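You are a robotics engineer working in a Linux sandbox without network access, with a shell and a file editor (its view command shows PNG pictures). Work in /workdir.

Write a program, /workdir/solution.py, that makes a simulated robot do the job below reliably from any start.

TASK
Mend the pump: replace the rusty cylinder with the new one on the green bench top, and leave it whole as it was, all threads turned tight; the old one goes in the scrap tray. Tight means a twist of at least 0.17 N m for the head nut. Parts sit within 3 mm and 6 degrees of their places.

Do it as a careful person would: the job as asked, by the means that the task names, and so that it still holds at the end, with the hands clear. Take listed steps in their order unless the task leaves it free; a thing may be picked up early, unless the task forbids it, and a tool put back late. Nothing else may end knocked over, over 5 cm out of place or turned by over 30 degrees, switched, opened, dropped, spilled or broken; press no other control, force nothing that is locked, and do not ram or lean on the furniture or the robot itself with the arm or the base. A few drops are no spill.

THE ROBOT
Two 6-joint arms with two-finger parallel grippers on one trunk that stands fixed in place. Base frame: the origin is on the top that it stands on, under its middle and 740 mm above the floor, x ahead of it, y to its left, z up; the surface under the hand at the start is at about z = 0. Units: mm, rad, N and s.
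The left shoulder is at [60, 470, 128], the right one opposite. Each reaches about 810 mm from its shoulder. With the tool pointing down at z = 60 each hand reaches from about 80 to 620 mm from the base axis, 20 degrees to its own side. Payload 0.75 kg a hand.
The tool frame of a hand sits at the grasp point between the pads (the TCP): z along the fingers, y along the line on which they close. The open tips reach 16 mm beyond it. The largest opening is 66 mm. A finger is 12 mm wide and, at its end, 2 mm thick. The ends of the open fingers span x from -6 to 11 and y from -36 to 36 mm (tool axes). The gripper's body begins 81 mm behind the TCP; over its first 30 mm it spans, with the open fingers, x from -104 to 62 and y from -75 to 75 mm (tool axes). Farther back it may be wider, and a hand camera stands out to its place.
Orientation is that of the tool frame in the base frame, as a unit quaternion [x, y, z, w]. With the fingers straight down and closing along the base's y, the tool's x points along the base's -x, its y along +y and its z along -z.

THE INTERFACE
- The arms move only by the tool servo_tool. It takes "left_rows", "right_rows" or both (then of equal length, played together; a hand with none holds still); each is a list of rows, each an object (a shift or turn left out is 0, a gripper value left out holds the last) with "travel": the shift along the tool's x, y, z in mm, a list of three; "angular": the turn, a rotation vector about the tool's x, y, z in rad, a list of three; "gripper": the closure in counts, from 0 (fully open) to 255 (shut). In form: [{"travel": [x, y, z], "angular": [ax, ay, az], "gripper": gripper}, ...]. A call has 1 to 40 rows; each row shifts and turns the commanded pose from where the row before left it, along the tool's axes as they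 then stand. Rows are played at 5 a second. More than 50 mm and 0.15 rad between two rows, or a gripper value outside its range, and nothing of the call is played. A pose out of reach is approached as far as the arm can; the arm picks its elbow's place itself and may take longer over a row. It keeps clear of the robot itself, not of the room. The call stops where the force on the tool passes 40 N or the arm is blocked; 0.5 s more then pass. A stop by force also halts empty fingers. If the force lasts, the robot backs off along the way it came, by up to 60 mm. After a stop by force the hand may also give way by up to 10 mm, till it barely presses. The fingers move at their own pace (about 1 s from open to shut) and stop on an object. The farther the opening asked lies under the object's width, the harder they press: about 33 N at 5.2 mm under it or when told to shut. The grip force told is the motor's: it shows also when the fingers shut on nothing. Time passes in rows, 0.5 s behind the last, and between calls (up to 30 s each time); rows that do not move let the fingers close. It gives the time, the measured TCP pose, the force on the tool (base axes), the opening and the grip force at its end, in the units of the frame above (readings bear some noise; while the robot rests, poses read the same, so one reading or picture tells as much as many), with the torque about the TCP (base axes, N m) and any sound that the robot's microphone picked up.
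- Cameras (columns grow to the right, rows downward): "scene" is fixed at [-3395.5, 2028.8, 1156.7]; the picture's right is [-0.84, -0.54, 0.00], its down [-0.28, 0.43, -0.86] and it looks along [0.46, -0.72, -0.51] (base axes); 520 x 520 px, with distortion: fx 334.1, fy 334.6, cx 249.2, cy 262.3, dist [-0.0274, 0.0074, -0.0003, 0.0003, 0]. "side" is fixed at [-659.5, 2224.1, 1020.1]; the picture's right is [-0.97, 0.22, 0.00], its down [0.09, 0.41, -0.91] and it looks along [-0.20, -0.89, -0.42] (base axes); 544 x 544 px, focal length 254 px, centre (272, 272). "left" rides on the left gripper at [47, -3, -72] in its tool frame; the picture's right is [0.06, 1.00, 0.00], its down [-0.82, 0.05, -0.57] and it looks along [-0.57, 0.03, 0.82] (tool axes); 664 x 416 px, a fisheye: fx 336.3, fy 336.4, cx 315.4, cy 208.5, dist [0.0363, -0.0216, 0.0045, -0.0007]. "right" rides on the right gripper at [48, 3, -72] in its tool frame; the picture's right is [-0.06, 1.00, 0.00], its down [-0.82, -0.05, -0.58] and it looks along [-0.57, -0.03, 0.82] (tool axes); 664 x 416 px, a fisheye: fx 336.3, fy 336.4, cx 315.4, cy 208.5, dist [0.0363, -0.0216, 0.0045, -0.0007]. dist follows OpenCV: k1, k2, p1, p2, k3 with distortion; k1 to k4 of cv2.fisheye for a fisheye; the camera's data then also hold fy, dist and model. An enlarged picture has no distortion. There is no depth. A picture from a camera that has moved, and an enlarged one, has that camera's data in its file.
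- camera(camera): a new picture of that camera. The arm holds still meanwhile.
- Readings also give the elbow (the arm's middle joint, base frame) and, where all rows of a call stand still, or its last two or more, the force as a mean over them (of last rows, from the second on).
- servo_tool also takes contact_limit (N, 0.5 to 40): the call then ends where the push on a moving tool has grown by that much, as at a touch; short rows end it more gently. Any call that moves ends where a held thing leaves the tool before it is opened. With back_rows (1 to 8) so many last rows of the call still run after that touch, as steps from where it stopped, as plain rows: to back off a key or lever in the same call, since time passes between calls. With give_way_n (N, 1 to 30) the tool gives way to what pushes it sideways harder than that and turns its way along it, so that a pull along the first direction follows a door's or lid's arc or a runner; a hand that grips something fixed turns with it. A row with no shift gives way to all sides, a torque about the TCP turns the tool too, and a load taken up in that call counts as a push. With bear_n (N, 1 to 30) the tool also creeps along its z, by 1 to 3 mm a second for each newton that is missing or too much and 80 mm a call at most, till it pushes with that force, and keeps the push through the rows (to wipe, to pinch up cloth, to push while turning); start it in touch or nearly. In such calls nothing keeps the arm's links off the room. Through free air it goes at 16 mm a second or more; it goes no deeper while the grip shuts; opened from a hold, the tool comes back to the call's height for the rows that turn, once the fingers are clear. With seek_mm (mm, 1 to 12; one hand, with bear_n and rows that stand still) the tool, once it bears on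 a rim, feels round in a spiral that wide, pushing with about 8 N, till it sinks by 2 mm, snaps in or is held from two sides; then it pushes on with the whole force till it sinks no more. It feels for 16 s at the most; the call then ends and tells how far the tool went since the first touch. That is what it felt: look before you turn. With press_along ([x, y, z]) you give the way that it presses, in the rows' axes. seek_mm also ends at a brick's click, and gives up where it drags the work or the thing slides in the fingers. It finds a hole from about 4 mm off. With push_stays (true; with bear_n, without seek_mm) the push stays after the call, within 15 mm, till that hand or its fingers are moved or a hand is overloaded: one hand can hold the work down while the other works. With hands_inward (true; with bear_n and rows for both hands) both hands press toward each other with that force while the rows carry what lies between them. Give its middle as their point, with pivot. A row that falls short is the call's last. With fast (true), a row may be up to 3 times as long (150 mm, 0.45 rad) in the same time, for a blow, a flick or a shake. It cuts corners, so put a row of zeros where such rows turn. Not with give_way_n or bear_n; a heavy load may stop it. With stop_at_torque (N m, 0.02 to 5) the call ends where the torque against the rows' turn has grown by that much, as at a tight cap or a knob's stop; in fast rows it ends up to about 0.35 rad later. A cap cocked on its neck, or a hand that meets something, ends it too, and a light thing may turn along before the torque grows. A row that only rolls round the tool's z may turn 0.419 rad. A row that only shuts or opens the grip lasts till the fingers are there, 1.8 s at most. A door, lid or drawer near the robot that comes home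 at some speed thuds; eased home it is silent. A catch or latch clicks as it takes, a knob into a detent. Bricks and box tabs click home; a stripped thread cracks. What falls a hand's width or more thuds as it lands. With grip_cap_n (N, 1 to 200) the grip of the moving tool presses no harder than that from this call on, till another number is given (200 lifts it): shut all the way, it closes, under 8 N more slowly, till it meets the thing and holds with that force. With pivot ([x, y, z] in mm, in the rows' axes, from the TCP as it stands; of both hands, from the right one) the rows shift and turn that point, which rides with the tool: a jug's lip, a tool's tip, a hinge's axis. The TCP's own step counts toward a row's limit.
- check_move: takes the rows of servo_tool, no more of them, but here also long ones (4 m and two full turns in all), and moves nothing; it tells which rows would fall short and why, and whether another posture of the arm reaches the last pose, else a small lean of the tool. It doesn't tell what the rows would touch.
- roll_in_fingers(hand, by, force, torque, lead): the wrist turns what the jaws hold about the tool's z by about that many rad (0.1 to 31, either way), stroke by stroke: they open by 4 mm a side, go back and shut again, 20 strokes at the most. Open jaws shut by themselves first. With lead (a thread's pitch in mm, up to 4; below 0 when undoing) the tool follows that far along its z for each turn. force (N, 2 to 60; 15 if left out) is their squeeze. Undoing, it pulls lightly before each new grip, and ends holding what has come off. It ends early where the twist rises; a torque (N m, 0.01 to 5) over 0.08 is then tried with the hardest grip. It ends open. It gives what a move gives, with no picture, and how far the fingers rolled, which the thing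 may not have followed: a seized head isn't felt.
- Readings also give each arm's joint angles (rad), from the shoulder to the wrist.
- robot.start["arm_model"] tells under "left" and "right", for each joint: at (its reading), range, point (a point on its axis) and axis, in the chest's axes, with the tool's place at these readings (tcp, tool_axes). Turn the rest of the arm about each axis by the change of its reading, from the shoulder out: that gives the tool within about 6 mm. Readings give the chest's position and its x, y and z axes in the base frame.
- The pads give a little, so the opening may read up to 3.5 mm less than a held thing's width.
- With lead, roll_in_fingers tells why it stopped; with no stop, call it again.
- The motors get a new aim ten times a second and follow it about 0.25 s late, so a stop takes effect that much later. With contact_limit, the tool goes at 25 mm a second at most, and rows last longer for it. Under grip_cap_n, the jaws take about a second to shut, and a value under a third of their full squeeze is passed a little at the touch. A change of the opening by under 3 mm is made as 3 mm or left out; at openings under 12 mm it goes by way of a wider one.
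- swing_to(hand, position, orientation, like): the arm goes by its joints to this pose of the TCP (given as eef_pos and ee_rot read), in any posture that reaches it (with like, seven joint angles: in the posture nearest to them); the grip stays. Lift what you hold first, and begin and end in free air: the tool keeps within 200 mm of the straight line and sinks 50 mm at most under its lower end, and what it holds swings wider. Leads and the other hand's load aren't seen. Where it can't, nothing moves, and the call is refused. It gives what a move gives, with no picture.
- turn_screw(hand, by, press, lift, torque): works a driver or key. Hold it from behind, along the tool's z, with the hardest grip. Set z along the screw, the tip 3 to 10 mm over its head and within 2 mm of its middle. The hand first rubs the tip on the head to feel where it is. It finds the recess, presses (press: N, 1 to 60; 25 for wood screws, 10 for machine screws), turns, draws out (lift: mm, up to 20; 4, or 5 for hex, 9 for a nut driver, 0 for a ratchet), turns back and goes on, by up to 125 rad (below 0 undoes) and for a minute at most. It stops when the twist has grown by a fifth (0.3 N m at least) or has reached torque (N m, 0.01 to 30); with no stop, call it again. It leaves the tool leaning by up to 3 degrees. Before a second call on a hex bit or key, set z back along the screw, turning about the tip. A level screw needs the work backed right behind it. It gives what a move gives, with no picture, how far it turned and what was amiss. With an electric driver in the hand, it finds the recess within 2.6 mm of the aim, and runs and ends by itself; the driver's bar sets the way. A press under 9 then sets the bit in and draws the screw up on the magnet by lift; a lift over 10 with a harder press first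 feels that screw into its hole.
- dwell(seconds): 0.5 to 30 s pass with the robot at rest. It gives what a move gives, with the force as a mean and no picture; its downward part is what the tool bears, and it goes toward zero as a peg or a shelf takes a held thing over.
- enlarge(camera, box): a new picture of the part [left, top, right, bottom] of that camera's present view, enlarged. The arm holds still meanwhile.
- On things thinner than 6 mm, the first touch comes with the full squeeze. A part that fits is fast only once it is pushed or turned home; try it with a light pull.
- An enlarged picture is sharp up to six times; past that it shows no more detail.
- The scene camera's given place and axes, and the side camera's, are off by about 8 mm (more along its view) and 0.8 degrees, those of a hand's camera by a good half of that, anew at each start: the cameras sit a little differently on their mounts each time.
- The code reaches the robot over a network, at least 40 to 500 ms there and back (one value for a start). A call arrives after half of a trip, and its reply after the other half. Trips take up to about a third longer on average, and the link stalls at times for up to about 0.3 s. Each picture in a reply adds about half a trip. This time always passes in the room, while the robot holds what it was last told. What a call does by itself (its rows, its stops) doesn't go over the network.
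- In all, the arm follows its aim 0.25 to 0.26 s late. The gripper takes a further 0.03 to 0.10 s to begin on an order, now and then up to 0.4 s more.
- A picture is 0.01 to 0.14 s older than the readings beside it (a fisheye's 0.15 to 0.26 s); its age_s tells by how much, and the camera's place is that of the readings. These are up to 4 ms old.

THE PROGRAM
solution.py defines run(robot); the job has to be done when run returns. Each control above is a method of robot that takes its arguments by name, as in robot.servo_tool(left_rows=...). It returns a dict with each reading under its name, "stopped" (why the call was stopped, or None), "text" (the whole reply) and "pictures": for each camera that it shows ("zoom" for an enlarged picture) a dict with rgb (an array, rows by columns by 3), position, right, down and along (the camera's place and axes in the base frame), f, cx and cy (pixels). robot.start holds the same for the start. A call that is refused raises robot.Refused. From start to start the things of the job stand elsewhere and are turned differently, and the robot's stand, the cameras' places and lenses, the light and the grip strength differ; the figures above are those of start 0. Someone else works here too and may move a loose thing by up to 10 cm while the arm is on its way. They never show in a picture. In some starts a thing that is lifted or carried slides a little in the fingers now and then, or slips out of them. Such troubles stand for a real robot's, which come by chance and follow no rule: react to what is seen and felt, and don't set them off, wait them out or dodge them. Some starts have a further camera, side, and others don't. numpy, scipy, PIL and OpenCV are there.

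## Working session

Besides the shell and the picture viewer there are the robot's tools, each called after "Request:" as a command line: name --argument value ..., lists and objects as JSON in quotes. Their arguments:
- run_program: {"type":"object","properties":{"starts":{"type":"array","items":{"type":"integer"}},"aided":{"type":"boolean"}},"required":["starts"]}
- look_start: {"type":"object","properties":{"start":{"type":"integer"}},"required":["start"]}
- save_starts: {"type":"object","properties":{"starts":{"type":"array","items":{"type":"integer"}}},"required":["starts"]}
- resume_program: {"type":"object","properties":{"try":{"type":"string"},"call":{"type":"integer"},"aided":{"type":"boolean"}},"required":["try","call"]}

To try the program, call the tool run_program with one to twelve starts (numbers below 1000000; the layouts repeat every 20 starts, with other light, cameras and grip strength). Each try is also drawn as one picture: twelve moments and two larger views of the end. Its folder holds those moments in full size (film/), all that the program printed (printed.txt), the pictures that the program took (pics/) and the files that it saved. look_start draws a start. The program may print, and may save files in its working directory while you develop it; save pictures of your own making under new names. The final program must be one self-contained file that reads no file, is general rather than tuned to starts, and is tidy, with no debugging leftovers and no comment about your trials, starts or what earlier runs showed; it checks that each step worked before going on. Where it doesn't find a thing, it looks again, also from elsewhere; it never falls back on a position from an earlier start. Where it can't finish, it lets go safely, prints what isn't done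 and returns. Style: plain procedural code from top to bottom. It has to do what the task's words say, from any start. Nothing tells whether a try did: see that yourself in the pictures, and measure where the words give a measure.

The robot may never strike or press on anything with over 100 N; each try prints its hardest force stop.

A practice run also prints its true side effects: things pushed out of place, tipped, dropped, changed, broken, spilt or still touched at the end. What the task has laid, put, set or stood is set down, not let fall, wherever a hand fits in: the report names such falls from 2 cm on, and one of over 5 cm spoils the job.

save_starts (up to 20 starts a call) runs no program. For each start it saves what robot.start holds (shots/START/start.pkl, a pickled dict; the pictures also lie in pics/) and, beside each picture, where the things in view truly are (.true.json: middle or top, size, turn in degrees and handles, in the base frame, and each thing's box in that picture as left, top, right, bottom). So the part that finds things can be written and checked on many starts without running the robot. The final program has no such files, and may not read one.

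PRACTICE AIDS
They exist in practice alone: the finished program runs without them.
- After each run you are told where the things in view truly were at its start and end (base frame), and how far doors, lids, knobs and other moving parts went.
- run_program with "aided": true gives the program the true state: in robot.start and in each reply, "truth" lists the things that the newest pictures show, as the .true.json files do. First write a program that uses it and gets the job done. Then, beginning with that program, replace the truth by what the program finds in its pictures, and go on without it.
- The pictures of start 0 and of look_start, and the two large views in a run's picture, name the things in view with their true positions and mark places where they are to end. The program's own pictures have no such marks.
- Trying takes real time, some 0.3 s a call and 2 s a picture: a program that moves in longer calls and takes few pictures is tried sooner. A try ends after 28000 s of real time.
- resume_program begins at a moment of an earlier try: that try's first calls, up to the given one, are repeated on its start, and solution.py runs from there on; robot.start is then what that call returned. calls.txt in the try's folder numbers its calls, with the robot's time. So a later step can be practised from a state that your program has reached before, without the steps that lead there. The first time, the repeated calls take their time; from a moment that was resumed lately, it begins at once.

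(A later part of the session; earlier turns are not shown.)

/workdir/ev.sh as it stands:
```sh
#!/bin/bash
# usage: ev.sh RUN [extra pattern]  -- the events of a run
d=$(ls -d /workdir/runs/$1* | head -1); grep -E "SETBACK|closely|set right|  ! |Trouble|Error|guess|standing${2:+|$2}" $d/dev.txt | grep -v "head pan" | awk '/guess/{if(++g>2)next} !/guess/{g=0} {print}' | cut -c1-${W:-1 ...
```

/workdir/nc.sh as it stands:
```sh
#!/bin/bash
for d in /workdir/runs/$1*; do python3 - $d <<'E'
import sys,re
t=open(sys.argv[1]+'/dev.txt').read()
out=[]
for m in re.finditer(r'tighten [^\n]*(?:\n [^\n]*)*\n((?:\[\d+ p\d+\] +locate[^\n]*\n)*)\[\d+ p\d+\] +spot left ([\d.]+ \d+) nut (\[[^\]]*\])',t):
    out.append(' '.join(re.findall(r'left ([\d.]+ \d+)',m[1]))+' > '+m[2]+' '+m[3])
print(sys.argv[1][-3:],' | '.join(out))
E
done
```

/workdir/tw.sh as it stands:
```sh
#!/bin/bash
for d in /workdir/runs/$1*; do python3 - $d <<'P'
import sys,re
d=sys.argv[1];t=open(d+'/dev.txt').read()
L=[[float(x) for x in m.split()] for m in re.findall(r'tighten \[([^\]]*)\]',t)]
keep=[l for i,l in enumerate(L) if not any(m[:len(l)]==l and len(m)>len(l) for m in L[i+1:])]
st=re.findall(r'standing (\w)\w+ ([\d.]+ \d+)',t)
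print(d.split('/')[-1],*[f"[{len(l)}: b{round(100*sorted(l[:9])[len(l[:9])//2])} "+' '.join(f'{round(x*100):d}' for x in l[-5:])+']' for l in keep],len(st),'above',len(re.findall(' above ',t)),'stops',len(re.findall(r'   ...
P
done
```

Request:
run_program --starts '[134,135,136,137,138,139]' --aided true

```text
start 134: the program ran to its end; ended at 1423 s after 715 calls; force stops 0; side effects: none; picture: runs/049_start134/film.png
truly, at the start (base frame, mm): cylinder middle [70.0, -255.0, 25.0], turned 145.0 degrees; valve plate middle [125.0, 125.0, 154.0], turned -90.0 degrees; head gasket middle [125.0, 125.0, 160.0], turned -90.0 degrees; head cover middle [125.0, 125.0, 176.0], turned -90.0 degrees; cylinder middle [125.0, -65.0, 125.0], turned -90.0 degrees; valve plate middle [125.0, -65.0, 154.0], turned -90.0 degrees; head gasket middle [125.0, -65.0, 160.0], turned -90.0 degrees; head cover middle [125.0, -65.0, 175.0], turned -90.0 degrees; head nut middle [164.0, 125.0, 194.0], turned -90.0 degrees; head nut middle [164.0, -65.0, 194.0], turned -90.0 degrees; rusty cylinder middle [125.0, 125.0, 125.0], turned -90.0 degrees; pump scrap top [283.0, 216.0, 4.0], turned -81.0 degrees; scrap tray middle [283.0, 216.0, 13.0], turned -81.0 degrees; leaflet middle [330.0, -208.0, 133.0], turned -94.0 degrees
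truly, at the end (base frame, mm): cylinder middle [126.0, 125.0, 125.0], turned 180.0 degrees; valve plate middle [126.0, 125.0, 154.0], turned -90.0 degrees; head gasket middle [124.0, 125.0, 160.0], turned -90.0 degrees; head cover middle [125.0, 125.0, 175.0], turned -90.0 degrees; cylinder middle [125.0, -65.0, 125.0], turned -90.0 degrees; valve plate middle [125.0, -65.0, 154.0], turned -90.0 degrees; head gasket middle [125.0, -65.0, 160.0], turned -90.0 degrees; head cover middle [125.0, -65.0, 175.0], turned -90.0 degrees; copper pipe middle [125.0, 30.0, 203.0], turned -90.0 degrees; head nut middle [86.0, 125.0, 194.0], turned 1.0 degrees; head nut middle [164.0, 125.0, 194.0], turned 38.0 degrees; head nut middle [86.0, -65.0, 194.0], turned -90.0 degrees; head nut middle [164.0, -65.0, 194.0], turned -90.0 degrees; rusty cylinder middle [283.0, 215.0, 29.0], turned -92.0 degrees; pump scrap top [283.0, 216.0, 4.0], turned -81.0 degrees; leaflet middle [330.0, -208.0, 133.0], turned -94.0 degrees
Setback: the gasket slipped out of the fingers.
Setback: the gasket does not sit right.
The pump is mended.

start 135: the program ran to its end; ended at 1066 s after 549 calls; force stops 0; side effects: none; picture: runs/049_start135/film.png
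truly, at the start (base frame, mm): cylinder middle [119.0, -272.0, 25.0], turned -68.0 degrees; valve plate middle [125.0, 75.0, 154.0], turned -90.0 degrees; head gasket middle [125.0, 75.0, 160.0], turned -90.0 degrees; head cover middle [125.0, 75.0, 176.0], turned -90.0 degrees; cylinder middle [125.0, -115.0, 125.0], turned -90.0 degrees; valve plate middle [125.0, -115.0, 154.0], turned -90.0 degrees; head gasket middle [125.0, -115.0, 160.0], turned -90.0 degrees; head cover middle [125.0, -115.0, 175.0], turned -90.0 degrees; copper pipe middle [125.0, -20.0, 203.0], turned -90.0 degrees; head nut middle [86.0, 75.0, 194.0], turned -90.0 degrees; head nut middle [164.0, 75.0, 194.0], turned -90.0 degrees; head nut middle [86.0, -115.0, 194.0], turned -90.0 degrees; head nut middle [164.0, -115.0, 194.0], turned -90.0 degrees; rusty cylinder middle [125.0, 75.0, 125.0], turned -90.0 degrees; pump scrap top [167.0, 274.0, 4.0], turned -60.0 degrees; leaflet middle [317.0, -307.0, 133.0], turned -94.0 degrees
truly, at the end (base frame, mm): cylinder middle [125.0, 75.0, 125.0], turned -94.0 degrees; valve plate middle [126.0, 75.0, 154.0], turned -90.0 degrees; head gasket middle [125.0, 76.0, 160.0], turned -90.0 degrees; head cover middle [125.0, 75.0, 175.0], turned -90.0 degrees; cylinder middle [125.0, -115.0, 125.0], turned -90.0 degrees; valve plate middle [125.0, -115.0, 154.0], turned -90.0 degrees; head gasket middle [125.0, -115.0, 160.0], turned -90.0 degrees; head cover middle [125.0, -115.0, 175.0], turned -90.0 degrees; copper pipe middle [125.0, -19.0, 203.0], turned -90.0 degrees; head nut middle [86.0, 75.0, 194.0], turned 47.0 degrees; head nut middle [164.0, 75.0, 194.0], turned -14.0 degrees; head nut middle [86.0, -115.0, 194.0], turned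 -90.0 degrees; head nut middle [164.0, -115.0, 194.0], turned -90.0 degrees; rusty cylinder middle [167.0, 275.0, 29.0], turned -90.0 degrees; pump scrap top [167.0, 274.0, 4.0], turned -60.0 degrees; leaflet middle [317.0, -307.0, 133.0], turned -94.0 degrees
The pump is mended.

start 136: the program ran to its end; ended at 1224 s after 547 calls; force stops 0; side effects: none; picture: runs/049_start136/film.png
truly, at the start (base frame, mm): cylinder middle [297.0, 107.0, 25.0], turned 119.0 degrees; valve plate middle [175.0, 25.0, 154.0], turned -90.0 degrees; head gasket middle [175.0, 25.0, 160.0], turned -90.0 degrees; head cover middle [175.0, 25.0, 176.0], turned -90.0 degrees; cylinder middle [175.0, -165.0, 125.0], turned -90.0 degrees; valve plate middle [175.0, -165.0, 154.0], turned -90.0 degrees; head gasket middle [175.0, -165.0, 160.0], turned -90.0 degrees; head cover middle [175.0, -165.0, 175.0], turned -90.0 degrees; copper pipe middle [175.0, -70.0, 203.0], turned -90.0 degrees; head nut middle [136.0, 25.0, 194.0], turned -90.0 degrees; head nut middle [214.0, 25.0, 194.0], turned -90.0 degrees; head nut middle [136.0, -165.0, 194.0], turned -90.0 degrees; head nut middle [214.0, -165.0, 194.0], turned -90.0 degrees; rusty cylinder middle [175.0, 25.0, 125.0], turned -90.0 degrees; pump scrap top [179.0, 213.0, 4.0], turned -82.0 degrees; scrap tray middle [179.0, 213.0, 13.0], turned -82.0 degrees
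truly, at the end (base frame, mm): cylinder middle [176.0, 25.0, 125.0], turned 150.0 degrees; valve plate middle [175.0, 24.0, 154.0], turned -90.0 degrees; head gasket middle [175.0, 26.0, 160.0], turned -90.0 degrees; head cover middle [175.0, 25.0, 175.0], turned -90.0 degrees; cylinder middle [175.0, -165.0, 125.0], turned -90.0 degrees; valve plate middle [175.0, -165.0, 154.0], turned -90.0 degrees; head gasket middle [175.0, -165.0, 160.0], turned -90.0 degrees; head cover middle [175.0, -165.0, 175.0], turned -90.0 degrees; copper pipe middle [175.0, -69.0, 203.0], turned -90.0 degrees; head nut middle [136.0, 25.0, 194.0], turned 19.0 degrees; head nut middle [214.0, 25.0, 194.0], turned 33.0 degrees; head nut middle [136.0, -165.0, 194.0], turned -90.0 degrees; head nut middle [214.0, -165.0, 194.0], turned -90.0 degrees; rusty cylinder middle [178.0, 212.0, 29.0], turned -90.0 degrees; pump scrap top [179.0, 213.0, 4.0], turned -82.0 degrees; leaflet middle [381.0, -348.0, 133.0], turned -93.0 degrees
The pump is mended.

start 137: the program ran to its end; ended at 1044 s after 538 calls; force stops 0; side effects: none; picture: runs/049_start137/film.png
truly, at the start (base frame, mm): cylinder middle [296.0, 55.0, 25.0], turned -42.0 degrees; valve plate middle [175.0, 125.0, 154.0], turned -90.0 degrees; head gasket middle [175.0, 125.0, 160.0], turned -90.0 degrees; head cover middle [175.0, 125.0, 176.0], turned -90.0 degrees; cylinder middle [175.0, -65.0, 125.0], turned -90.0 degrees; valve plate middle [175.0, -65.0, 154.0], turned -90.0 degrees; head gasket middle [175.0, -65.0, 160.0], turned -90.0 degrees; head cover middle [175.0, -65.0, 175.0], turned -90.0 degrees; copper pipe middle [175.0, 30.0, 203.0], turned -90.0 degrees; head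 nut middle [136.0, 125.0, 194.0], turned -90.0 degrees; head nut middle [214.0, 125.0, 194.0], turned -90.0 degrees; rusty cylinder middle [175.0, 125.0, 125.0], turned -90.0 degrees; pump scrap top [244.0, 294.0, 4.0], turned -100.0 degrees; scrap tray middle [244.0, 294.0, 13.0], turned -100.0 degrees; leaflet middle [355.0, -233.0, 133.0], turned -90.0 degrees
truly, at the end (base frame, mm): cylinder middle [175.0, 126.0, 125.0], turned -12.0 degrees; valve plate middle [176.0, 124.0, 154.0], turned -90.0 degrees; head gasket middle [175.0, 125.0, 160.0], turned -90.0 degrees; head cover middle [175.0, 124.0, 175.0], turned -90.0 degrees; cylinder middle [175.0, -65.0, 125.0], turned -90.0 degrees; valve plate middle [175.0, -65.0, 154.0], turned -90.0 degrees; head gasket middle [175.0, -65.0, 160.0], turned -90.0 degrees; head cover middle [175.0, -65.0, 175.0], turned -90.0 degrees; copper pipe middle [175.0, 30.0, 203.0], turned -90.0 degrees; head nut middle [136.0, 125.0, 194.0], turned 36.0 degrees; head nut middle [214.0, 125.0, 194.0], turned -3.0 degrees; head nut middle [136.0, -65.0, 194.0], turned -90.0 degrees; head nut middle [214.0, -65.0, 194.0], turned -90.0 degrees; rusty cylinder middle [244.0, 293.0, 29.0], turned -60.0 degrees; pump scrap top [244.0, 294.0, 4.0], turned -100.0 degrees; leaflet middle [355.0, -233.0, 133.0], turned -90.0 degrees
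The pump is mended.

start 138: the program ran to its end; ended at 1073 s after 544 calls; force stops 0; side effects: none; picture: runs/049_start138/film.png
truly, at the start (base frame, mm): cylinder middle [57.0, -299.0, 25.0], turned 177.0 degrees; valve plate middle [175.0, 25.0, 154.0], turned -90.0 degrees; head gasket middle [175.0, 25.0, 160.0], turned -90.0 degrees; head cover middle [175.0, 25.0, 176.0], turned -90.0 degrees; cylinder middle [175.0, -165.0, 125.0], turned -90.0 degrees; head gasket middle [175.0, -165.0, 160.0], turned -90.0 degrees; head cover middle [175.0, -165.0, 175.0], turned -90.0 degrees; copper pipe middle [175.0, -70.0, 203.0], turned -90.0 degrees; head nut middle [136.0, 25.0, 194.0], turned -90.0 degrees; head nut middle [214.0, 25.0, 194.0], turned -90.0 degrees; head nut middle [136.0, -165.0, 194.0], turned -90.0 degrees; head nut middle [214.0, -165.0, 194.0], turned -90.0 degrees; rusty cylinder middle [175.0, 25.0, 125.0], turned -90.0 degrees; pump scrap top [227.0, 213.0, 4.0], turned -64.0 degrees; leaflet middle [352.0, -308.0, 133.0], turned -93.0 degrees; chip shield middle [200.0, 640.0, 29.0], turned 0.0 degrees
truly, at the end (base frame, mm): cylinder middle [175.0, 25.0, 125.0], turned 88.0 degrees; valve plate middle [174.0, 25.0, 154.0], turned -90.0 degrees; head gasket middle [176.0, 26.0, 160.0], turned -90.0 degrees; head cover middle [175.0, 26.0, 175.0], turned -90.0 degrees; cylinder middle [175.0, -165.0, 125.0], turned -90.0 degrees; valve plate middle [175.0, -165.0, 154.0], turned -90.0 degrees; head gasket middle [175.0, -165.0, 160.0], turned -90.0 degrees; head cover middle [175.0, -165.0, 175.0], turned -90.0 degrees; copper pipe middle [176.0, -69.0, 203.0], turned -90.0 degrees; head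 nut middle [136.0, 25.0, 194.0], turned -27.0 degrees; head nut middle [214.0, 25.0, 194.0], turned 37.0 degrees; head nut middle [136.0, -165.0, 194.0], turned -90.0 degrees; head nut middle [214.0, -165.0, 194.0], turned -90.0 degrees; rusty cylinder middle [226.0, 212.0, 29.0], turned -90.0 degrees; pump scrap top [228.0, 213.0, 4.0], turned -64.0 degrees; leaflet middle [352.0, -308.0, 133.0], turned -93.0 degrees
The pump is mended.

start 139: the program ran to its end; ended at 1139 s after 530 calls; force stops 0; side effects: none; picture: runs/049_start139/film.png
truly, at the start (base frame, mm): cylinder middle [87.0, -299.0, 25.0], turned 36.0 degrees; head cover middle [175.0, 125.0, 176.0], turned -90.0 degrees; cylinder middle [175.0, -65.0, 125.0], turned -90.0 degrees; valve plate middle [175.0, -65.0, 154.0], turned -90.0 degrees; head gasket middle [175.0, -65.0, 160.0], turned -90.0 degrees; head cover middle [175.0, -65.0, 175.0], turned -90.0 degrees; copper pipe middle [175.0, 30.0, 203.0], turned -90.0 degrees; head nut middle [136.0, 125.0, 194.0], turned -90.0 degrees; head nut middle [214.0, 125.0, 194.0], turned -90.0 degrees; head nut middle [136.0, -65.0, 194.0], turned -90.0 degrees; head nut middle [214.0, -65.0, 194.0], turned -90.0 degrees; rusty cylinder middle [175.0, 125.0, 125.0], turned -90.0 degrees; pump scrap top [295.0, 299.0, 4.0], turned -58.0 degrees; leaflet middle [356.0, -256.0, 133.0], turned -91.0 degrees; scrap tray middle [295.0, 299.0, 13.0], turned -58.0 degrees
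truly, at the end (base frame, mm): cylinder middle [175.0, 126.0, 125.0], turned 115.0 degrees; valve plate middle [175.0, 125.0, 154.0], turned -90.0 degrees; head gasket middle [175.0, 124.0, 160.0], turned -90.0 degrees; head cover middle [176.0, 124.0, 175.0], turned -90.0 degrees; cylinder middle [175.0, -65.0, 125.0], turned -90.0 degrees; valve plate middle [175.0, -65.0, 154.0], turned -90.0 degrees; head gasket middle [175.0, -65.0, 160.0], turned -90.0 degrees; head cover middle [175.0, -65.0, 175.0], turned -90.0 degrees; copper pipe middle [175.0, 30.0, 203.0], turned -90.0 degrees; head nut middle [136.0, 125.0, 194.0], turned 27.0 degrees; head nut middle [214.0, 125.0, 194.0], turned -2.0 degrees; head nut middle [136.0, -65.0, 194.0], turned -90.0 degrees; head nut middle [214.0, -65.0, 194.0], turned -90.0 degrees; rusty cylinder middle [295.0, 299.0, 29.0], turned -90.0 degrees; pump scrap top [295.0, 299.0, 4.0], turned -58.0 degrees; leaflet middle [356.0, -256.0, 133.0], turned -91.0 degrees
The pump is mended.
```

```bash
cd /workdir; ./tw.sh 049; ./nc.sh 049
```

```text
049_start134 [25: b4 24 29 27 35 35] [25: b2 16 9 15 30 45] 2 above 8 stops 1
049_start135 [24: b4 19 25 29 31 35] [20: b5 10 14 13 32 37] 2 above 7 stops 0
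049_start136 [23: b5 24 29 29 35 37] [21: b4 5 12 14 47 45] 2 above 6 stops 0
049_start137 [26: b5 19 21 26 30 35] [23: b2 23 15 4 26 42] 2 above 6 stops 0
049_start138 [24: b4 17 27 29 29 36] [25: b3 8 20 12 31 57] 2 above 6 stops 0
049_start139 [27: b4 23 28 24 31 46] [21: b5 12 13 14 36 32] 2 above 6 stops 0
134  > 0.96 107 [ 0.7  0.1 -0. ] |  > 0.98 110 [0.1 0.1 0.5] |  > 0.93 104 [0.1 0.  0.2]
135  > 0.96 107 [ 0.6  0.3 -0.1] |  > 0.95 106 [0.2 0.2 0.1] |  > 0.92 103 [0.2 0.2 0.1]
136  > 0.95 106 [ 0.9  0.  -0.4] |  > 0.96 108 [ 0.2 -0.2  0.1] |  > 0.97 109 [ 0.2 -0.1 -0.1]
137  > 0.93 104 [ 0.7 -0.1 -0.5] |  > 0.95 106 [ 0.3 -0.1 -0. ] |  > 0.94 105 [ 0.2 -0.1 -0.3]
138  > 0.91 102 [ 0.6  0.  -0.3] |  > 0.96 108 [0.1 0.2 0.4] |  > 0.96 107 [-0.   0.2  0.3]
139  > 0.87 97 [ 0.8 -0.1 -0.1] |  > 0.90 101 [ 0.2 -0.1  0.3] |  > 0.92 103 [0.1 0.1 0.4]
```

```bash
cd /workdir; W=150 ./ev.sh 049_start134 | grep -v guess; grep -B16 "does not sit right" runs/049_start134/dev.txt | cut -c1-200
```

```text
[36 p16]   standing tray 0.76 1167 [158. 186.  12.] 1
[36 p16]   standing cylinder 0.79 486 [ -55. -285.   25.] 1
[271 p68]   ! servo_tool  ['heard: thud']
[271 p68] SETBACK build_head the gasket slipped out of the fingers
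[317 p82] closely gasket 3 0.56 0.03 [ 55. -51.  44.] 105
[326 p85] closely gasket 3 0.59 0.06 [  3. -96. 131.] 134
[335 p88] closely gasket 3 0.38 0.11 [ -19. -111.  181.] 132
[338 p88] set right cover left width 55.5 pick -1.0 set 0.0 tilt 1.0 to 0.0 [200. 460.  -4.] fails 0.0
[381 p100] closely gasket 3 0.86 0.60 [131. 342.   2.] 0
[407 p107] SETBACK build_head the gasket does not sit right
[389 p102] close in gasket [-0.4 -0.5  0.1] [-0.   0.1 -0.2]
[390 p102] grab gasket 57.8
[393 p103]    locate left 0.00 0 [0. 0. 0.] [0. 0. 0.]
[393 p103]    grip left 0.97 71 gasket [ 0.3 -0.   0.2] [ 0.  -0.1  0.1] at [129.5 342.3  29.3] 0.2
[393 p103]    truth head gasket [130 342  31] -151/0; head cover [201 460  14] 150/0
[396 p104]    grip left 0.84 61 gasket [-0.1  0.1  0.1] [0.1 0.4 0.1] at [  1.4  93.3 212.9] 0.3
[396 p104]    truth head gasket [  1  93 214] -90/0; head cover [201 460  14] 150/0
[398 p105]    grip left 0.92 67 gasket [-0.  0. -0.] [-0.1  0.1 -0.1] at [  1.4  94.5 197.4] 0.2
[398 p105]    truth head gasket [  1  94 199] -90/0; head cover [201 460  14] 150/0
[400 p105]   above [ 0.3  0.1 -0.4] [ 0.2 -0.1 -0. ]
[401 p105]    press [ 0.2 -0.2 -0.2] [-0.   0.1 -0.2] F [1.6, -1.8, 1.2] slack [ 1  0  3 -1 -2  4] open 57.8
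[402 p106]    grip left 0.89 65 gasket [-0.  0. -0.] [-0.  -0.1 -0. ] at [  0.2  94.9 188.9] 0.1
[402 p106]    truth head gasket [  0  94 190] -90/0; head cover [201 460  14] 150/0
[403 p106]    press [-0.6 -0.3  0.6] [-0.4 -0.   0.2] F [1.2, -0.3, 6.5] slack [-1  6  6 -1 -5 -5] open 57.8
[407 p107]    spot left 0.84 53 gasket [-0.4 -0.7 -3.3] [-0.   0.  -0.2] at [ -0.4  94.3 154.7]
[407 p107]    truth head gasket [ -1  94 160] -90/0; head cover [201 460  14] 150/0
[407 p107] SETBACK build_head the gasket does not sit right
```

```bash
cd /workdir && ls && cat final.sh && wc -l src/*.py && grep -n "leave_seated" src/*.py
```

```text
__pycache__
build.sh
dev
ev.sh
final.sh
last.sh
mont.py
nc.sh
pics
res.sh
runs
shots
solution.py
src
src_v1
src_v2
src_v3
start0
tools_list.py
tw.sh
v
#!/bin/bash
# builds the clean solution.py
cd /workdir
cat src/[a-h]_*.py | grep -v '# DEV$' | cat -s > /tmp/final.py
python3 - <<'P'
import re
s="".join(open(f).read() for f in sorted(__import__('glob').glob('/workdir/src/[a-h]_*.py')))
s="".join(l for l in s.splitlines(True) if not l.rstrip().endswith('# DEV'))
s=re.sub(r'\n{4,}','\n\n\n',s).rstrip('\n')+'\n'
open('/workdir/solution.py','w').write(s)
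P
python3 -m py_compile solution.py && grep -n "DEV\|say(\|trace(\|truth\|LAST" solution.py; wc -l solution.py; awk 'length>120{n++} END{print n" lines over 120"}' solution.py
    86 src/a_geom.py
   252 src/b_shapes.py
   193 src/c_vision.py
   229 src/d_arm.py
   129 src/e_look.py
   227 src/f_survey.py
   189 src/f_tfind.py
   308 src/g_handle.py
   460 src/h_steps.py
   135 src/y_dev.py
  2208 total
src/g_handle.py:175:def leave_seated(arm):
src/h_steps.py:247:    leave_seated(arm)
src/h_steps.py:260:            leave_seated(near)
```

```bash
cd /workdir && ./final.sh && sed -n 1,560p solution.py
```

```text
2041 solution.py
 lines over 120
"""Replace the rusty cylinder of a twin-head compressor pump with the new one.

All places are in the pump's frame: the origin is on the bench under its middle, x runs along a head's studs, y from
head to head and z up. Units are mm, rad and N. The arms' readings are only rough, so the true pose of a hand comes
from fitting the edges of the pump's known shape to the pictures of that hand's camera.
"""
import cv2
import numpy as np
from scipy.optimize import least_squares
from scipy.spatial import ConvexHull
from scipy.spatial.transform import Rotation

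inv = np.linalg.inv
norm = np.linalg.norm
DICE = np.random.default_rng(0)


class Trouble(Exception):
    """The job cannot go on."""


class Setback(Trouble):
    """A step went wrong in a way that another attempt may mend."""


# ---------------------------------------------------------------- poses

def pose_of(place=(0, 0, 0), turn=(0, 0, 0)):
    pose = np.eye(4)
    pose[:3, :3] = cv2.Rodrigues(np.array(turn, float))[0]
    pose[:3, 3] = place
    return pose


def nudge(step):
    return pose_of(step[:3], step[3:])


def shifted(pose, x=0, y=0, z=0):
    return pose_of((x, y, z)) @ pose


def stepped(pose, step):
    """The pose shifted and turned about its own origin, in the outer axes."""
    new = pose_of(turn=step[3:]) @ pose
    new[:3, 3] = pose[:3, 3] + step[:3]
    return new


def gap(start, end):
    """The step that takes one pose to the other."""
    turn = Rotation.from_matrix(end[:3, :3] @ start[:3, :3].T).as_rotvec()
    return np.r_[end[:3, 3] - start[:3, 3], turn]


def carry(pose, points):
    """Points in the outer frame; a stack of poses gives a stack of points."""
    return points @ np.swapaxes(pose[..., :3, :3], -1, -2) + (pose[:, None, :3, 3] if pose.ndim > 2 else pose[:3, 3])


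def yaw_of(pose):
    return np.arctan2(-pose[0, 1], pose[1, 1])


def tilt_of(pose):
    return np.arccos(np.clip(pose[2, 2], -1, 1))


def upright(place, yaw=0):
    return pose_of(place, (0, 0, yaw))


def hand_at(place, yaw=0, lean=0):
    """A tool that points down, with its camera looking towards yaw; a lean raises the camera's view."""
    return upright(place, yaw) @ pose_of(turn=(0, np.pi - lean, 0))


def grid(*axes):
    """All steps made of the given values of x, y, z and the three turns."""
    return np.stack(np.meshgrid(*axes, indexing="ij"), -1).reshape(-1, 6).astype(float)


def span(half, step):
    return np.arange(-half, half + step / 2, step)


# ---------------------------------------------------------------- shapes
# A thing has edges (points with tangents), rods (round bars, seen by their outline) and convex solids; its sides and
# barrels are further edges and rods, which count only when it may have fallen over. Its state is "fixed" on the pump,
# "loose", "held", "lost", or "riding" on another part. Of a part are also known the width and the height at which the
# fingertips pinch it, and the turns that leave it looking the same (its twins). A "warm" thing is red, rusty or of
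# brass or copper; one that "mirrors" the bench shows only a part of its outline.

HEAD_Y, STUD_X, STUD_TOP, PISTON_TOP = 95, 39, 194, 133
CYLINDER_Z, PLATE_Z, GASKET_Z, NUT_Z, PORT_TOP, PIPE_Z = 100, 150, 158, 184, 189, 224
NUT_H, THREAD, PITCH, LEG = 20, 6.3, 1.0, 48
TIP = 16
FORM = ("edges", "rods", "sides", "barrels", "solids", "corners")
ROUND = np.array([upright((0, 0, 0), yaw) for yaw in np.arange(24) * np.pi / 12])
TWOFOLD = ROUND[::12]


def line(start, end, count):
    start, end = np.array(start, float), np.array(end, float)
    points = np.linspace(start, end, count + 2)[1:-1]
    return np.c_[points, np.tile((end - start) / norm(end - start), (count, 1))]


def ring(x, y, z, radius, count):
    angle = np.arange(count) * 2 * np.pi / count
    cos, sin = np.cos(angle), np.sin(angle)
    return np.c_[x + radius * cos, y + radius * sin, z + 0 * cos, -sin, cos, 0 * cos]


def oblong(x, y, z, spacing):
    corners = [(-x, -y, z), (x, -y, z), (x, y, z), (-x, y, z)]
    return [line(a, b, int(norm(np.subtract(a, b)) / spacing)) for a, b in zip(corners, corners[1:] + corners[:1])]


def block(xs, ys, zs):
    return np.array([(x, y, z) for x in xs for y in ys for z in zs])


def post(x, y, radius, zs):
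    return np.vstack([ring(x, y, z, radius, 16)[:, :3] for z in zs])


def uprights(x, y, low, high, count):
    return [line((a, b, low), (a, b, high), count) for a in (-x, x) for b in (-y, y)]


def holes(z):
    return [ring(x, 0, z, 3.95, 16) for x in (-STUD_X, STUD_X)]


def barrel(low, high, radius, count):
    return (0, 0, low), (0, 0, high), radius, count


def thing(kind, pose, edges, solids, rods=(), sides=(), barrels=(), **facts):
    planes = [np.unique(ConvexHull(points).equations.round(5), axis=0) for points in solids]
    return {"kind": kind, "pose": pose, "seat": pose, "state": "loose", "edges": np.vstack(edges), "rods": list(rods),
            "sides": list(sides), "barrels": list(barrels), "solids": planes, "tumbled": False,
            "corners": np.unique(np.vstack(solids), axis=0), "core": solids[0].mean(0), **facts}


def pump_body():
    edges = oblong(65.1, 170.1, 8, 6) + [ring(x, y, 8.5, 3.5, 8) for x in (-55, 55) for y in (-158, 158)]
    motor = post(0, 52, 45, (-160, 160))[:, [0, 2, 1]]
    solids = [block((-65, 65), (-170, 170), (0, 8)), motor, block((-50, -40), (-40, 40), (30, 72))]
    rods = []
    for y in (-HEAD_Y, HEAD_Y):
        edges += [ring(0, y, PISTON_TOP, 19.5, 28), ring(0, y, 128.2, 22, 28), ring(0, y, 133.3, 3.55, 12)]
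        solids += [block((-48, 48), (y - 34, y + 34), (8, CYLINDER_Z)), post(0, y, 20, (116, 132))]
        for x in (-STUD_X, STUD_X):
            edges.append(ring(x, y, STUD_TOP + 0.2, 2, 16))
            solids.append(post(x, y, 2.9, (CYLINDER_Z, STUD_TOP - 0.5)))
            rods.append(((x, y, CYLINDER_Z + 3), (x, y, STUD_TOP), 2.95, 18))
    return thing("body", np.eye(4), edges, solids, rods)


def cylinder_shape(pose):
    edges = [ring(0, 0, 50, 27.55, 48), ring(0, 0, 50, 23.95, 24), ring(0, 0, 48.5, 22.45, 48)]
    sides = [edge * (1, 1, -1, 1, 1, 1) + (0, 0, 50, 0, 0, 0) for edge in edges]
    profile = ((-0.2, 24.2), (-0.2, 27.5), (1.6, 22.6), (48.4, 22.6), (50.2, 24.2), (50.2, 27.5))
    wall = np.stack([ring(0, 0, z, radius, 12)[:, :3] for z, radius in profile], 1)
    solids = [np.vstack(pair) for pair in zip(wall, np.roll(wall, 1, 0))]
    return thing("cylinder", pose, edges, solids, sides=sides, barrels=[barrel(0, 50, 27.55, 12)],
                 width=54.6, pinch=30, middle=25, twins=ROUND, reversible=True)


def plate_shape(pose):
    sides = [*oblong(50, 27.95, 0, 4), *holes(0), *uprights(50, 27.95, 0, 8, 2),
             ring(0, 0, 8, 9.6, 36), ring(0, 0, 0, 5, 12)]
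    return thing("plate", pose, oblong(50, 27.95, 8, 4) + holes(8), [block((-50, 50), (-28, 28), (0, 8))], sides=sides,
                 width=55.5, thickness=7, pinch=3, middle=4, twins=TWOFOLD)


def valve_shape(pose):
    """The origin is that of the plate in whose pocket the valve sits."""
    edges = [ring(0, 0, 18.2, 3.95, 24)]
    sides = [ring(0, 0, 18, 7, 16), ring(0, 0, 16, 9, 24), ring(0, 0, 4.4, 8.6, 24)]
    solids = [np.vstack([post(0, 0, 8.8, (4, 16)), post(0, 0, 7, [18])])]
    return thing("valve", pose, edges, solids, sides=sides, barrels=[barrel(5, 16, 9, 5)],
                 width=17.5, thickness=13, pinch=9.5, middle=11, twins=ROUND, warm=True)


def gasket_shape(pose):
    edges = [*oblong(51.15, 29.2, 0, 6), *oblong(27, 21, 4, 4), *holes(4)]
    sides = [*oblong(51.15, 29.2, 4, 6), *oblong(27, 21, 0, 6), *holes(0)]
    solids = [block(xs, ys, (-0.5, 4)) for side in (-1, 1) for xs, ys in (
        ((-51.2, 51.2), (side * 21, side * 29.2)), ((side * 27, side * 51.2), (-29.2, 29.2)))]
    return thing("gasket", pose, edges, solids, sides=sides, warm=True, reversible=True,
                 width=57.9, thickness=3, ends=(39.1, 23.8), pinch=0, middle=2, twins=TWOFOLD)


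def cover_shape(pose):
    """The origin is that of the gasket on which the cover sits."""
    edges = [ring(0, 0, 31.2, 9.6, 24)]
    for side in (-1, 1):
        edges += [line((side * 50, -28, 26), (side * 50, 28, 26), 16), ring(side * STUD_X, 0, 26, 4, 16)]
        for a, b in ((-50, -22.6), (-12.6, 12.6), (22.6, 50)):
            edges.append(line((a, side * 27.95, 26), (b, side * 27.95, 26), 7))
        for x in (12.55, 15.65, 19.55, 22.65):
            edges.append(line((side * x, -28, 26), (side * x, 28, 26), 8))
    sides = [*oblong(50, 27.95, 4, 4), *oblong(24, 19.5, 4, 5), *holes(4), *uprights(50, 27.95, 4, 26, 5)]
    solids = [block((-50, 50), (-28, 28), (4, 26)), post(0, 0, 9.5, (26, 31))]
    return thing("cover", pose, edges, solids, sides=sides,
                 width=55.5, thickness=21.5, pinch=12, middle=15, twins=TWOFOLD)


def nut_shape(pose):
    edges = [ring(0, 0, NUT_H + 0.2, 11.55, 36), ring(0, 0, NUT_H + 0.2, 3.2, 20)]
    sides = [ring(0, 0, 9.8, 11.55, 36), ring(0, 0, 0, 7.5, 24), ring(0, 0, 0, 3.8, 14)]
    solids = [post(0, 0, 12.3, (10, NUT_H)), post(0, 0, 7.5, (0, 10))]
    return thing("nut", pose, edges, solids, sides=sides, barrels=[barrel(10, NUT_H, 12.2, 5), barrel(0, 10, 7.5, 5)],
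                 width=22.6, pinch=5, middle=15, twins=ROUND, rough=0.4)


def pipe_shape(pose):
    """The origin is in the middle of the bar, which runs along x; the legs point down."""
    bend = 15
    rods = [((bend - HEAD_Y, 0, 0), (HEAD_Y - bend, 0, 0), 5, 36)]
    edges, solids = [], [post(0, 0, 5.1, np.linspace(-88, 88, 9))[:, [2, 0, 1]]]
    for side in (-1, 1):
        arc = [(side * (HEAD_Y - bend + bend * np.sin(a)), 0, bend * (np.cos(a) - 1)) for a in np.arange(5) * np.pi / 8]
        rods += [(start, end, 5, 2) for start, end in zip(arc, arc[1:])]
        rods.append((arc[-1], (side * HEAD_Y, 0, -LEG), 5, 12))
        edges.append(ring(side * HEAD_Y, 0, -LEG, 5, 12))
        solids.append(post(side * HEAD_Y, 0, 5.1, (-LEG - 0.5, -8)))
    return thing("pipe", pose, edges, solids, rods, width=7.7, pinch=-10, middle=0, twins=TWOFOLD, warm=True)


def tray_shape(pose):
    solids = [block((-60, 60), (-50, 50), (0, 4))]
    for side in (-1, 1):
        solids += [block((side * 57, side * 60), (-50, 50), (0, 25)), block((-60, 60), (side * 47, side * 50), (0, 25))]
    edges = np.vstack([*oblong(59.9, 49.9, 24.9, 5), *oblong(56.9, 46.9, 24.9, 5), *oblong(59.9, 49.9, 0.5, 8)])
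    straight = (np.abs(edges[:, :2]) < (52, 42)).any(1)
    return thing("tray", pose, [edges[straight]], solids, middle=12, twins=TWOFOLD, warm=True, rough=0.5)


def finger_shape(opening, pose):
    edges, solids = [], []
    for side in (-1, 1):
        flip = np.array([1, side, 1])
        out = np.array([0, opening / 2, 0])
        for a, b, count in (((7, -0.1, TIP), (0.5, -0.1, TIP), 8), ((-1.17, -0.1, TIP), (-23.1, 6.07, -45), 30),
                            ((8.65, 2, TIP), (16, 17.53, -20), 16)):
            edges.append(line((a + out) * flip, (b + out) * flip, count))
        blade = [(9.7, -0.8, 17), (-2.2, -0.8, 17), (9.7, 3, 17), (-2.2, 3, 17),
                 (22.5, 5.4, -45), (-24.5, 5.4, -45), (22.5, 30, -45), (-24.5, 30, -45)]
        solids.append((blade + out) * flip)
        solids.append(block((-25, 33), (side * (opening / 2 + 4.5), side * (opening / 2 + 45)), (-80, -42)))
    return thing("fingers", pose, edges, solids)


def stack(base, rider):
    """Make one shape of a part and the one that rides on it; a grip on the lower one lifts both."""
    base["bare"], base["rider"], rider["state"] = {key: base[key] for key in FORM}, rider, "riding"
    for key in FORM:
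        base[key] = base[key] + rider[key] if isinstance(base[key], list) else np.vstack([base[key], rider[key]])


def lose(shape):
    """Note that a thing is no longer where it was thought to be, nor its rider sure to be on it."""
    shape["state"] = "lost"
    if "bare" in shape:
        shape.update(shape.pop("bare"))
        shape["rider"].update(state="lost", pose=shape["pose"])


def come_to_rest(shape, within):
    """Note whether a thing stands upright or has fallen over, and take the plainest of its like poses."""
    pose, down, is_round = shape["pose"], pose_of((0, 0, -shape["middle"])), len(shape["twins"]) == len(ROUND)
    if "reversible" in shape and pose[2, 2] < 0:
        pose = pose @ inv(down) @ pose_of(turn=(np.pi, 0, 0)) @ down
    shape["tumbled"] = tilt_of(pose) > within
    if not shape["tumbled"]:
        pose = upright(middle_of(shape, pose), 0 if is_round else np.arctan2(pose[1, 0], pose[0, 0])) @ down
        pose = shifted(pose, z=-lowest(shape, pose) * (abs(lowest(shape, pose)) < 3.5))
    elif is_round:
        pose = pose @ upright((0, 0, 0), np.arctan2(pose[2, 1], pose[2, 0]))
    shape["pose"] = pose


def whole_pump():
    scene = {"body": pump_body(), "pipe": pipe_shape(upright((0, 0, PIPE_Z), np.pi / 2))}
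    for side in (-1, 1):
        for shape, x, z in ((cylinder_shape, 0, CYLINDER_Z), (plate_shape, 0, PLATE_Z), (valve_shape, 0, PLATE_Z),
                            (gasket_shape, 0, GASKET_Z), (cover_shape, 0, GASKET_Z)):
            part = shape(upright((x, side * HEAD_Y, z)))
            scene[part["kind"], side] = part
        for end in (-1, 1):
            scene["nut", side, end] = {**nut_shape(upright((end * STUD_X, side * HEAD_Y, NUT_Z))), "screwed": True}
    for shape in scene.values():
        shape["state"] = "fixed"
    for side in (-1, 1):
        stack(scene["plate", side], scene["valve", side])
        stack(scene["gasket", side], scene["cover", side])
    return scene


def rusty_side(scene):
    return 1 if "warm" in scene["cylinder", 1] else -1


def present(scene, *but):
    """The things whose places are known."""
    return [shape for shape in scene.values()
            if shape["state"] in ("fixed", "loose") and not any(shape is other for other in but)]


def lowest(shape, pose=None):
    return carry(shape["pose"] if pose is None else pose, shape["corners"])[..., 2].min(-1)


def gap_to(shape, points):
    """About how far points lie outside a thing."""
    local = carry(inv(shape["pose"]), points)
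    gaps = np.maximum(shape["corners"].min(0) - local, local - shape["corners"].max(0)).max(-1)
    near = gaps < 40
    gaps[near] = np.min([(local[near] @ planes[:, :3].T + planes[:, 3]).max(-1) for planes in shape["solids"]], 0)
    return gaps


def middle_of(shape, pose=None):
    return carry(shape["pose"] if pose is None else pose, np.array([0, 0, shape["middle"]]))


def seated(shape):
    """Whether a part sits in its place on the pump; a cover that sits low has no gasket under it."""
    miss = shape["pose"][:3, 3] - shape["seat"][:3, 3]
    turned = abs(np.sin(yaw_of(shape["pose"]) - yaw_of(shape["seat"]))) > 0.07 and len(shape["twins"]) < len(ROUND)
    sunk = miss[2] < -1.8 and shape["kind"] in ("gasket", "cover")
    return shape["state"] != "lost" and norm(miss) < 3 and tilt_of(shape["pose"]) < 0.06 and not (turned or sunk)


# ---------------------------------------------------------------- seeing

def project(picture, points):
    """Pixels of points that are given in the camera's axes."""
    x, y, z = np.moveaxis(points, -1, 0)
    if picture.get("model") == "fisheye":
        radius = np.hypot(x, y) + 1e-9
        angle = np.arctan2(radius, z)
        scale = angle * np.polyval([*picture["dist"][::-1], 1], np.minimum(angle, 1.6) ** 2) / radius
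    else:
        scale = 1 / np.maximum(z, 1e-3)
    return np.stack([picture["cx"] + picture["f"] * scale * x,
                     picture["cy"] + picture.get("fy", picture["f"]) * scale * y], -1)


def in_view(picture, pixels):
    height, width = picture["rgb"].shape[:2]
    return (pixels > 3).all(-1) & (pixels[..., 0] < width - 4) & (pixels[..., 1] < height - 4)


def sample(image, pixels):
    flat = np.clip(pixels, -9, 9999).astype(np.float32).reshape(len(pixels), -1, 2)
    values = cv2.remap(image, flat[..., 0], flat[..., 1], cv2.INTER_CUBIC, borderMode=cv2.BORDER_REPLICATE)
    return values.reshape(*pixels.shape[:-1], -1)


def hidden(points, eye, things):
    """Which points have a solid between them and the eye."""
    covered = np.zeros(len(points), bool)
    for other in things:
        back = inv(other["pose"])
        local = carry(back, points)
        towards = carry(back, eye) - local
        for planes in other["solids"]:
            room = -0.3 - planes[:, 3] - local @ planes[:, :3].T
            rate = towards @ planes[:, :3].T
            rate[np.abs(rate) < 1e-9] = 1e-9
            reach = room / rate
            covered |= np.where(rate < 0, reach, 0).max(1) < np.where(rate > 0, reach, 1).min(1).clip(max=1)
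    return covered


def carry_edges(pose, edges):
    return np.c_[carry(pose, edges[:, :3]), edges[:, 3:] @ pose[:3, :3].T]


def outline(shape, eye):
    """A thing's edges and the outlines of its rods, as points and tangents in the outer frame."""
    parts, rods = [shape["edges"]], shape["rods"]
    if shape["tumbled"]:
        parts, rods = parts + shape["sides"], rods + shape["barrels"]
    eye = carry(inv(shape["pose"]), eye)
    for start, end, radius, count in rods:
        axis = line(start, end, count)
        across = np.cross(axis[0, 3:], eye - start)
        towards = np.cross(across, axis[0, 3:])
        near = min(radius / norm(across), 1)
        for side in (-1, 1):
            offset = radius * (near * towards + side * np.sqrt(1 - near ** 2) * across) / norm(across)
            parts.append(axis + np.r_[offset, 0, 0, 0])
    return carry_edges(shape["pose"], np.vstack(parts))


def visible_edges(picture, shapes, screens):
    eye = picture["eye"][:3, 3]
    edges = np.vstack([outline(shape, eye) for shape in shapes])
    edges = edges[in_view(picture, project(picture, carry(inv(picture["eye"]), edges[:, :3])))]
    return edges[~hidden(edges[:, :3], eye, screens)]


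def edge_pixels(picture, points, tangents):
    pixels = project(picture, points)
    along = project(picture, points + 0.1 * tangents) - pixels
    return pixels, along / (norm(along, axis=-1, keepdims=True) + 1e-9)


def nearest_edges(picture, pixels, along, reach):
    """How far across each expected edge the picture has one, and whether it has."""
    if "smooth" not in picture:
        picture["smooth"] = cv2.GaussianBlur(picture["rgb"].astype(np.float32), (0, 0), 0.6)
    across = along @ [[0, 1], [-1, 0]]
    steps = span(reach + 1.5, 0.5)
    probes = pixels[:, None] + steps[:, None] * across[:, None]
    profile = sum(sample(picture["smooth"], probes + k * along[:, None]) for k in (-1.5, 0, 1.5)) / 3
    slope = norm(profile[:, 2:] - profile[:, :-2], axis=2) / np.sqrt(3)
    before, peak, after, steps = slope[:, :-2], slope[:, 1:-1], slope[:, 2:], steps[2:-2]
    merit = np.sqrt(peak) * np.exp(-0.5 * (steps / (0.6 * reach)) ** 2)
    merit *= (peak >= before) & (peak > after) & (peak > 3.5)
    best = np.arange(len(pixels)), merit.argmax(1)
    fine = 0.25 * (before - after)[best] / np.minimum((before - 2 * peak + after)[best], -1e-6)
    return across, steps[best[1]] + fine, merit[best] > 0


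def edge_misses(picture, edges, pivot, step, reach):
    """For edges in the pivot's axes: how far off they show after a step, whether they show, and what a step does."""
    to_camera = inv(picture["eye"]) @ pivot
    view = to_camera @ nudge(step)
    pixels, along = edge_pixels(picture, carry(view, edges[:, :3]), edges[:, 3:] @ view[:3, :3].T)
    across, miss, found = nearest_edges(picture, pixels, along, reach)
    probes = project(picture, carry(np.array([to_camera @ nudge(step + d) for d in np.eye(6) * 1e-4]), edges[:, :3]))
    return miss, found & in_view(picture, pixels), ((probes - pixels) * across).sum(2).T / 1e-4


def fit(pictures, shapes, screens, pivot, doubt, start=np.zeros(6), reaches=(5, 4, 3, 2, 2)):
    """Move shapes as one until their edges lie on those of the pictures.

    The step is taken in the pivot's axes, and doubt is how large each of its six parts is expected to be. Gives the
    motion, and the share and number of edge points that then agree.
    """
    step = np.array(start, float)
    motion = pivot @ nudge(step) @ inv(pivot)
    moved = [{**shape, "pose": motion @ shape["pose"]} for shape in shapes]
    views = []
    for picture in pictures:
        others = [other for other in (*screens, *picture["hand"]) if not any(other is shape for shape in shapes)]
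        edges = visible_edges(picture, moved, others + (moved if screens else []))
        if len(edges) >= 8:
            views.append((picture, carry_edges(inv(motion @ pivot), edges)))
    if not views:
        return {"motion": motion, "share": 0.0, "count": 0}
    weights = np.diag(1 / np.square(doubt))
    for reach in reaches:
        miss, found, slopes = map(np.concatenate, zip(*(edge_misses(*view, pivot, step, reach) for view in views)))
        change, rough = np.zeros(6), shapes[0].get("rough", 0) * norm(slopes[:, :3], axis=1)
        for _ in range(4):
            trust = found / (1 + (miss - slopes @ change) ** 2 / (reach ** 2 / 16 + rough ** 2)) / (0.64 + rough ** 2)
            change = np.linalg.solve(slopes.T * trust @ slopes + weights,
                                     slopes.T * trust @ miss - weights @ (step - start))
        step += change
        agree = found & (np.abs(miss - slopes @ change) < np.hypot(0.8, rough))
    return {"motion": pivot @ nudge(step) @ inv(pivot), "share": agree.mean(), "count": agree.sum()}


def edge_directions(picture, blur):
    """For each pixel the doubled angle of its edge, as a vector that is the longer the clearer the edge."""
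    if ("directions", blur) not in picture:
        image = cv2.GaussianBlur(picture["rgb"].astype(np.float32), (0, 0), 0.8)
        right, down = cv2.Sobel(image, -1, 1, 0) / 8, cv2.Sobel(image, -1, 0, 1) / 8
        doubled = np.dstack([(down ** 2 - right ** 2).mean(2), (-2 * right * down).mean(2)])
        doubled /= norm(doubled, axis=2, keepdims=True) + 25
        picture["directions", blur] = cv2.GaussianBlur(doubled, (0, 0), blur) * picture["open"][..., None]
    return picture["directions", blur]


def likely_steps(picture, edges, pivot, steps, count, blur=1.5):
    """Of many steps in the pivot's axes, the few distinct ones that lay the edges best on the picture's."""
    points, tangents = np.hsplit(carry_edges(inv(pivot), edges), 2)
    to_camera = inv(picture["eye"]) @ pivot
    directions = edge_directions(picture, blur)
    scores, marks = [], []
    for part in np.array_split(steps, 1 + len(steps) * len(edges) // 300000):
        turns = (to_camera[:3, :3] @ Rotation.from_rotvec(part[:, 3:]).as_matrix()).transpose(0, 2, 1)
        pixels, along = edge_pixels(picture, points @ turns + carry(to_camera, part[:, :3])[:, None], tangents @ turns)
        seen = in_view(picture, pixels)
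        column, row = np.moveaxis(np.rint(pixels * seen[..., None]).astype(int), -1, 0)
        x, y = np.moveaxis(along, -1, 0)
        found = directions[row, column]
        scores.append((seen * (found[..., 0] * (x * x - y * y) + found[..., 1] * 2 * x * y)).sum(1))
        marks.append(pixels[:, ::max(1, len(edges) // 5)])
    scores, marks, best = np.concatenate(scores), np.concatenate(marks), []
    for _ in range(count):
        index = scores.argmax()
        best.append(steps[index])
        scores[norm(marks - marks[index], axis=2).max(1) < 4 * blur] = -np.inf
    return best


def search(pictures, shapes, screens, pivot, doubt, steps, count=3, blur=1.5):
    """The best fit that starts from one of the steps that are most likely in the first picture."""
    edges = visible_edges(pictures[0], shapes, [*screens, *pictures[0]["hand"], *(shapes if screens else [])])
    starts = likely_steps(pictures[0], edges, pivot, steps, count, blur) if len(edges) else steps[:1] * 0
    return max((fit(pictures, shapes, screens, pivot, doubt, start) for start in starts), key=lambda f: f["count"])


def open_pixels(picture, opening, mount):
    """Which pixels the fingers leave free."""
    height, width = picture["rgb"].shape[:2]
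    column, row = np.meshgrid(np.arange(0, width, 4) + 1.5, np.arange(0, height, 4) + 1.5)
    rays = pixel_rays(picture, np.c_[column.ravel(), row.ravel()])
    covered = hidden(rays * 200, np.zeros(3), [finger_shape(opening, inv(mount))]).reshape(column.shape)
    return cv2.resize((~covered).astype(np.uint8), (width, height), interpolation=cv2.INTER_NEAREST)


def pixel_rays(picture, pixels):
    flat = (pixels - [picture["cx"], picture["cy"]]) / [picture["f"], picture.get("fy", picture["f"])]
    radius = norm(flat, axis=-1, keepdims=True) + 1e-9
    angle = np.arctan(radius)
    if picture.get("model") == "fisheye":
        for _ in range(8):
            angle = radius / np.polyval([*picture["dist"][::-1], 1], angle ** 2)
    return np.concatenate([np.sin(angle) * flat / radius, np.cos(angle)], -1)


# ---------------------------------------------------------------- the arms

JOINTS = [0, 1, 3, 4, 5, 6]
FRICTION = np.array([3, 17, 8, 3, 4.5, 4.5]) * 1e-3
CALIBRATION_DOUBT = np.array([300, 300, 2, 0.003, 0.003, 0.5, 1e-4, 0.04, 0.04, 0.05, 0.05, 0.05, 0.012, 0.012])


def new_arm(robot, name, scene, bench):
    """What is known of an arm: its chain, readings, aim, friction and calibration, and the world that it works in."""
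    model, picture = robot.start["arm_model"][name], robot.start["pictures"][name]
    axes = np.array(model["axis"])[JOINTS]
    tool = pose_of(model["tcp"], Rotation.from_matrix(np.transpose(model["tool_axes"])).as_rotvec())
    chest = pose_of(robot.start["chest position"])
    view = Rotation.from_matrix(np.transpose([picture["right"], picture["down"], picture["along"]]))
    hand = pose_of(robot.start[name + "_eef_pos"], Rotation.from_quat(robot.start[name + "_ee_rot"]).as_rotvec())
    arm = {"robot": robot, "name": name, "side": 1 if name == "left" else -1, "tool": chest @ tool,
           "axes": axes / norm(axes, axis=1, keepdims=True), "points": carry(chest, np.array(model["point"])[JOINTS]),
           "zero": np.array(model["at"])[JOINTS], "range": np.array(model["range"])[JOINTS],
           "mount": inv(hand) @ pose_of(picture["position"], view.as_rotvec()),
           "calibration": np.zeros(len(CALIBRATION_DOUBT)), "sightings": [], "local": None, "load": None,
           "friction": FRICTION.copy(), "aim doubt": np.full(6, 0.004), "stops": 0, "scene": scene, "bench": bench}
    note_readings(arm, robot.start)
    arm["aim"] = arm["joints"]
    return arm


def note_readings(arm, reply):
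    name = arm["name"]
    arm["joints"], arm["opening"] = np.array(reply[name + "_joint angles"])[JOINTS], reply[name + "_grip_width"]
```

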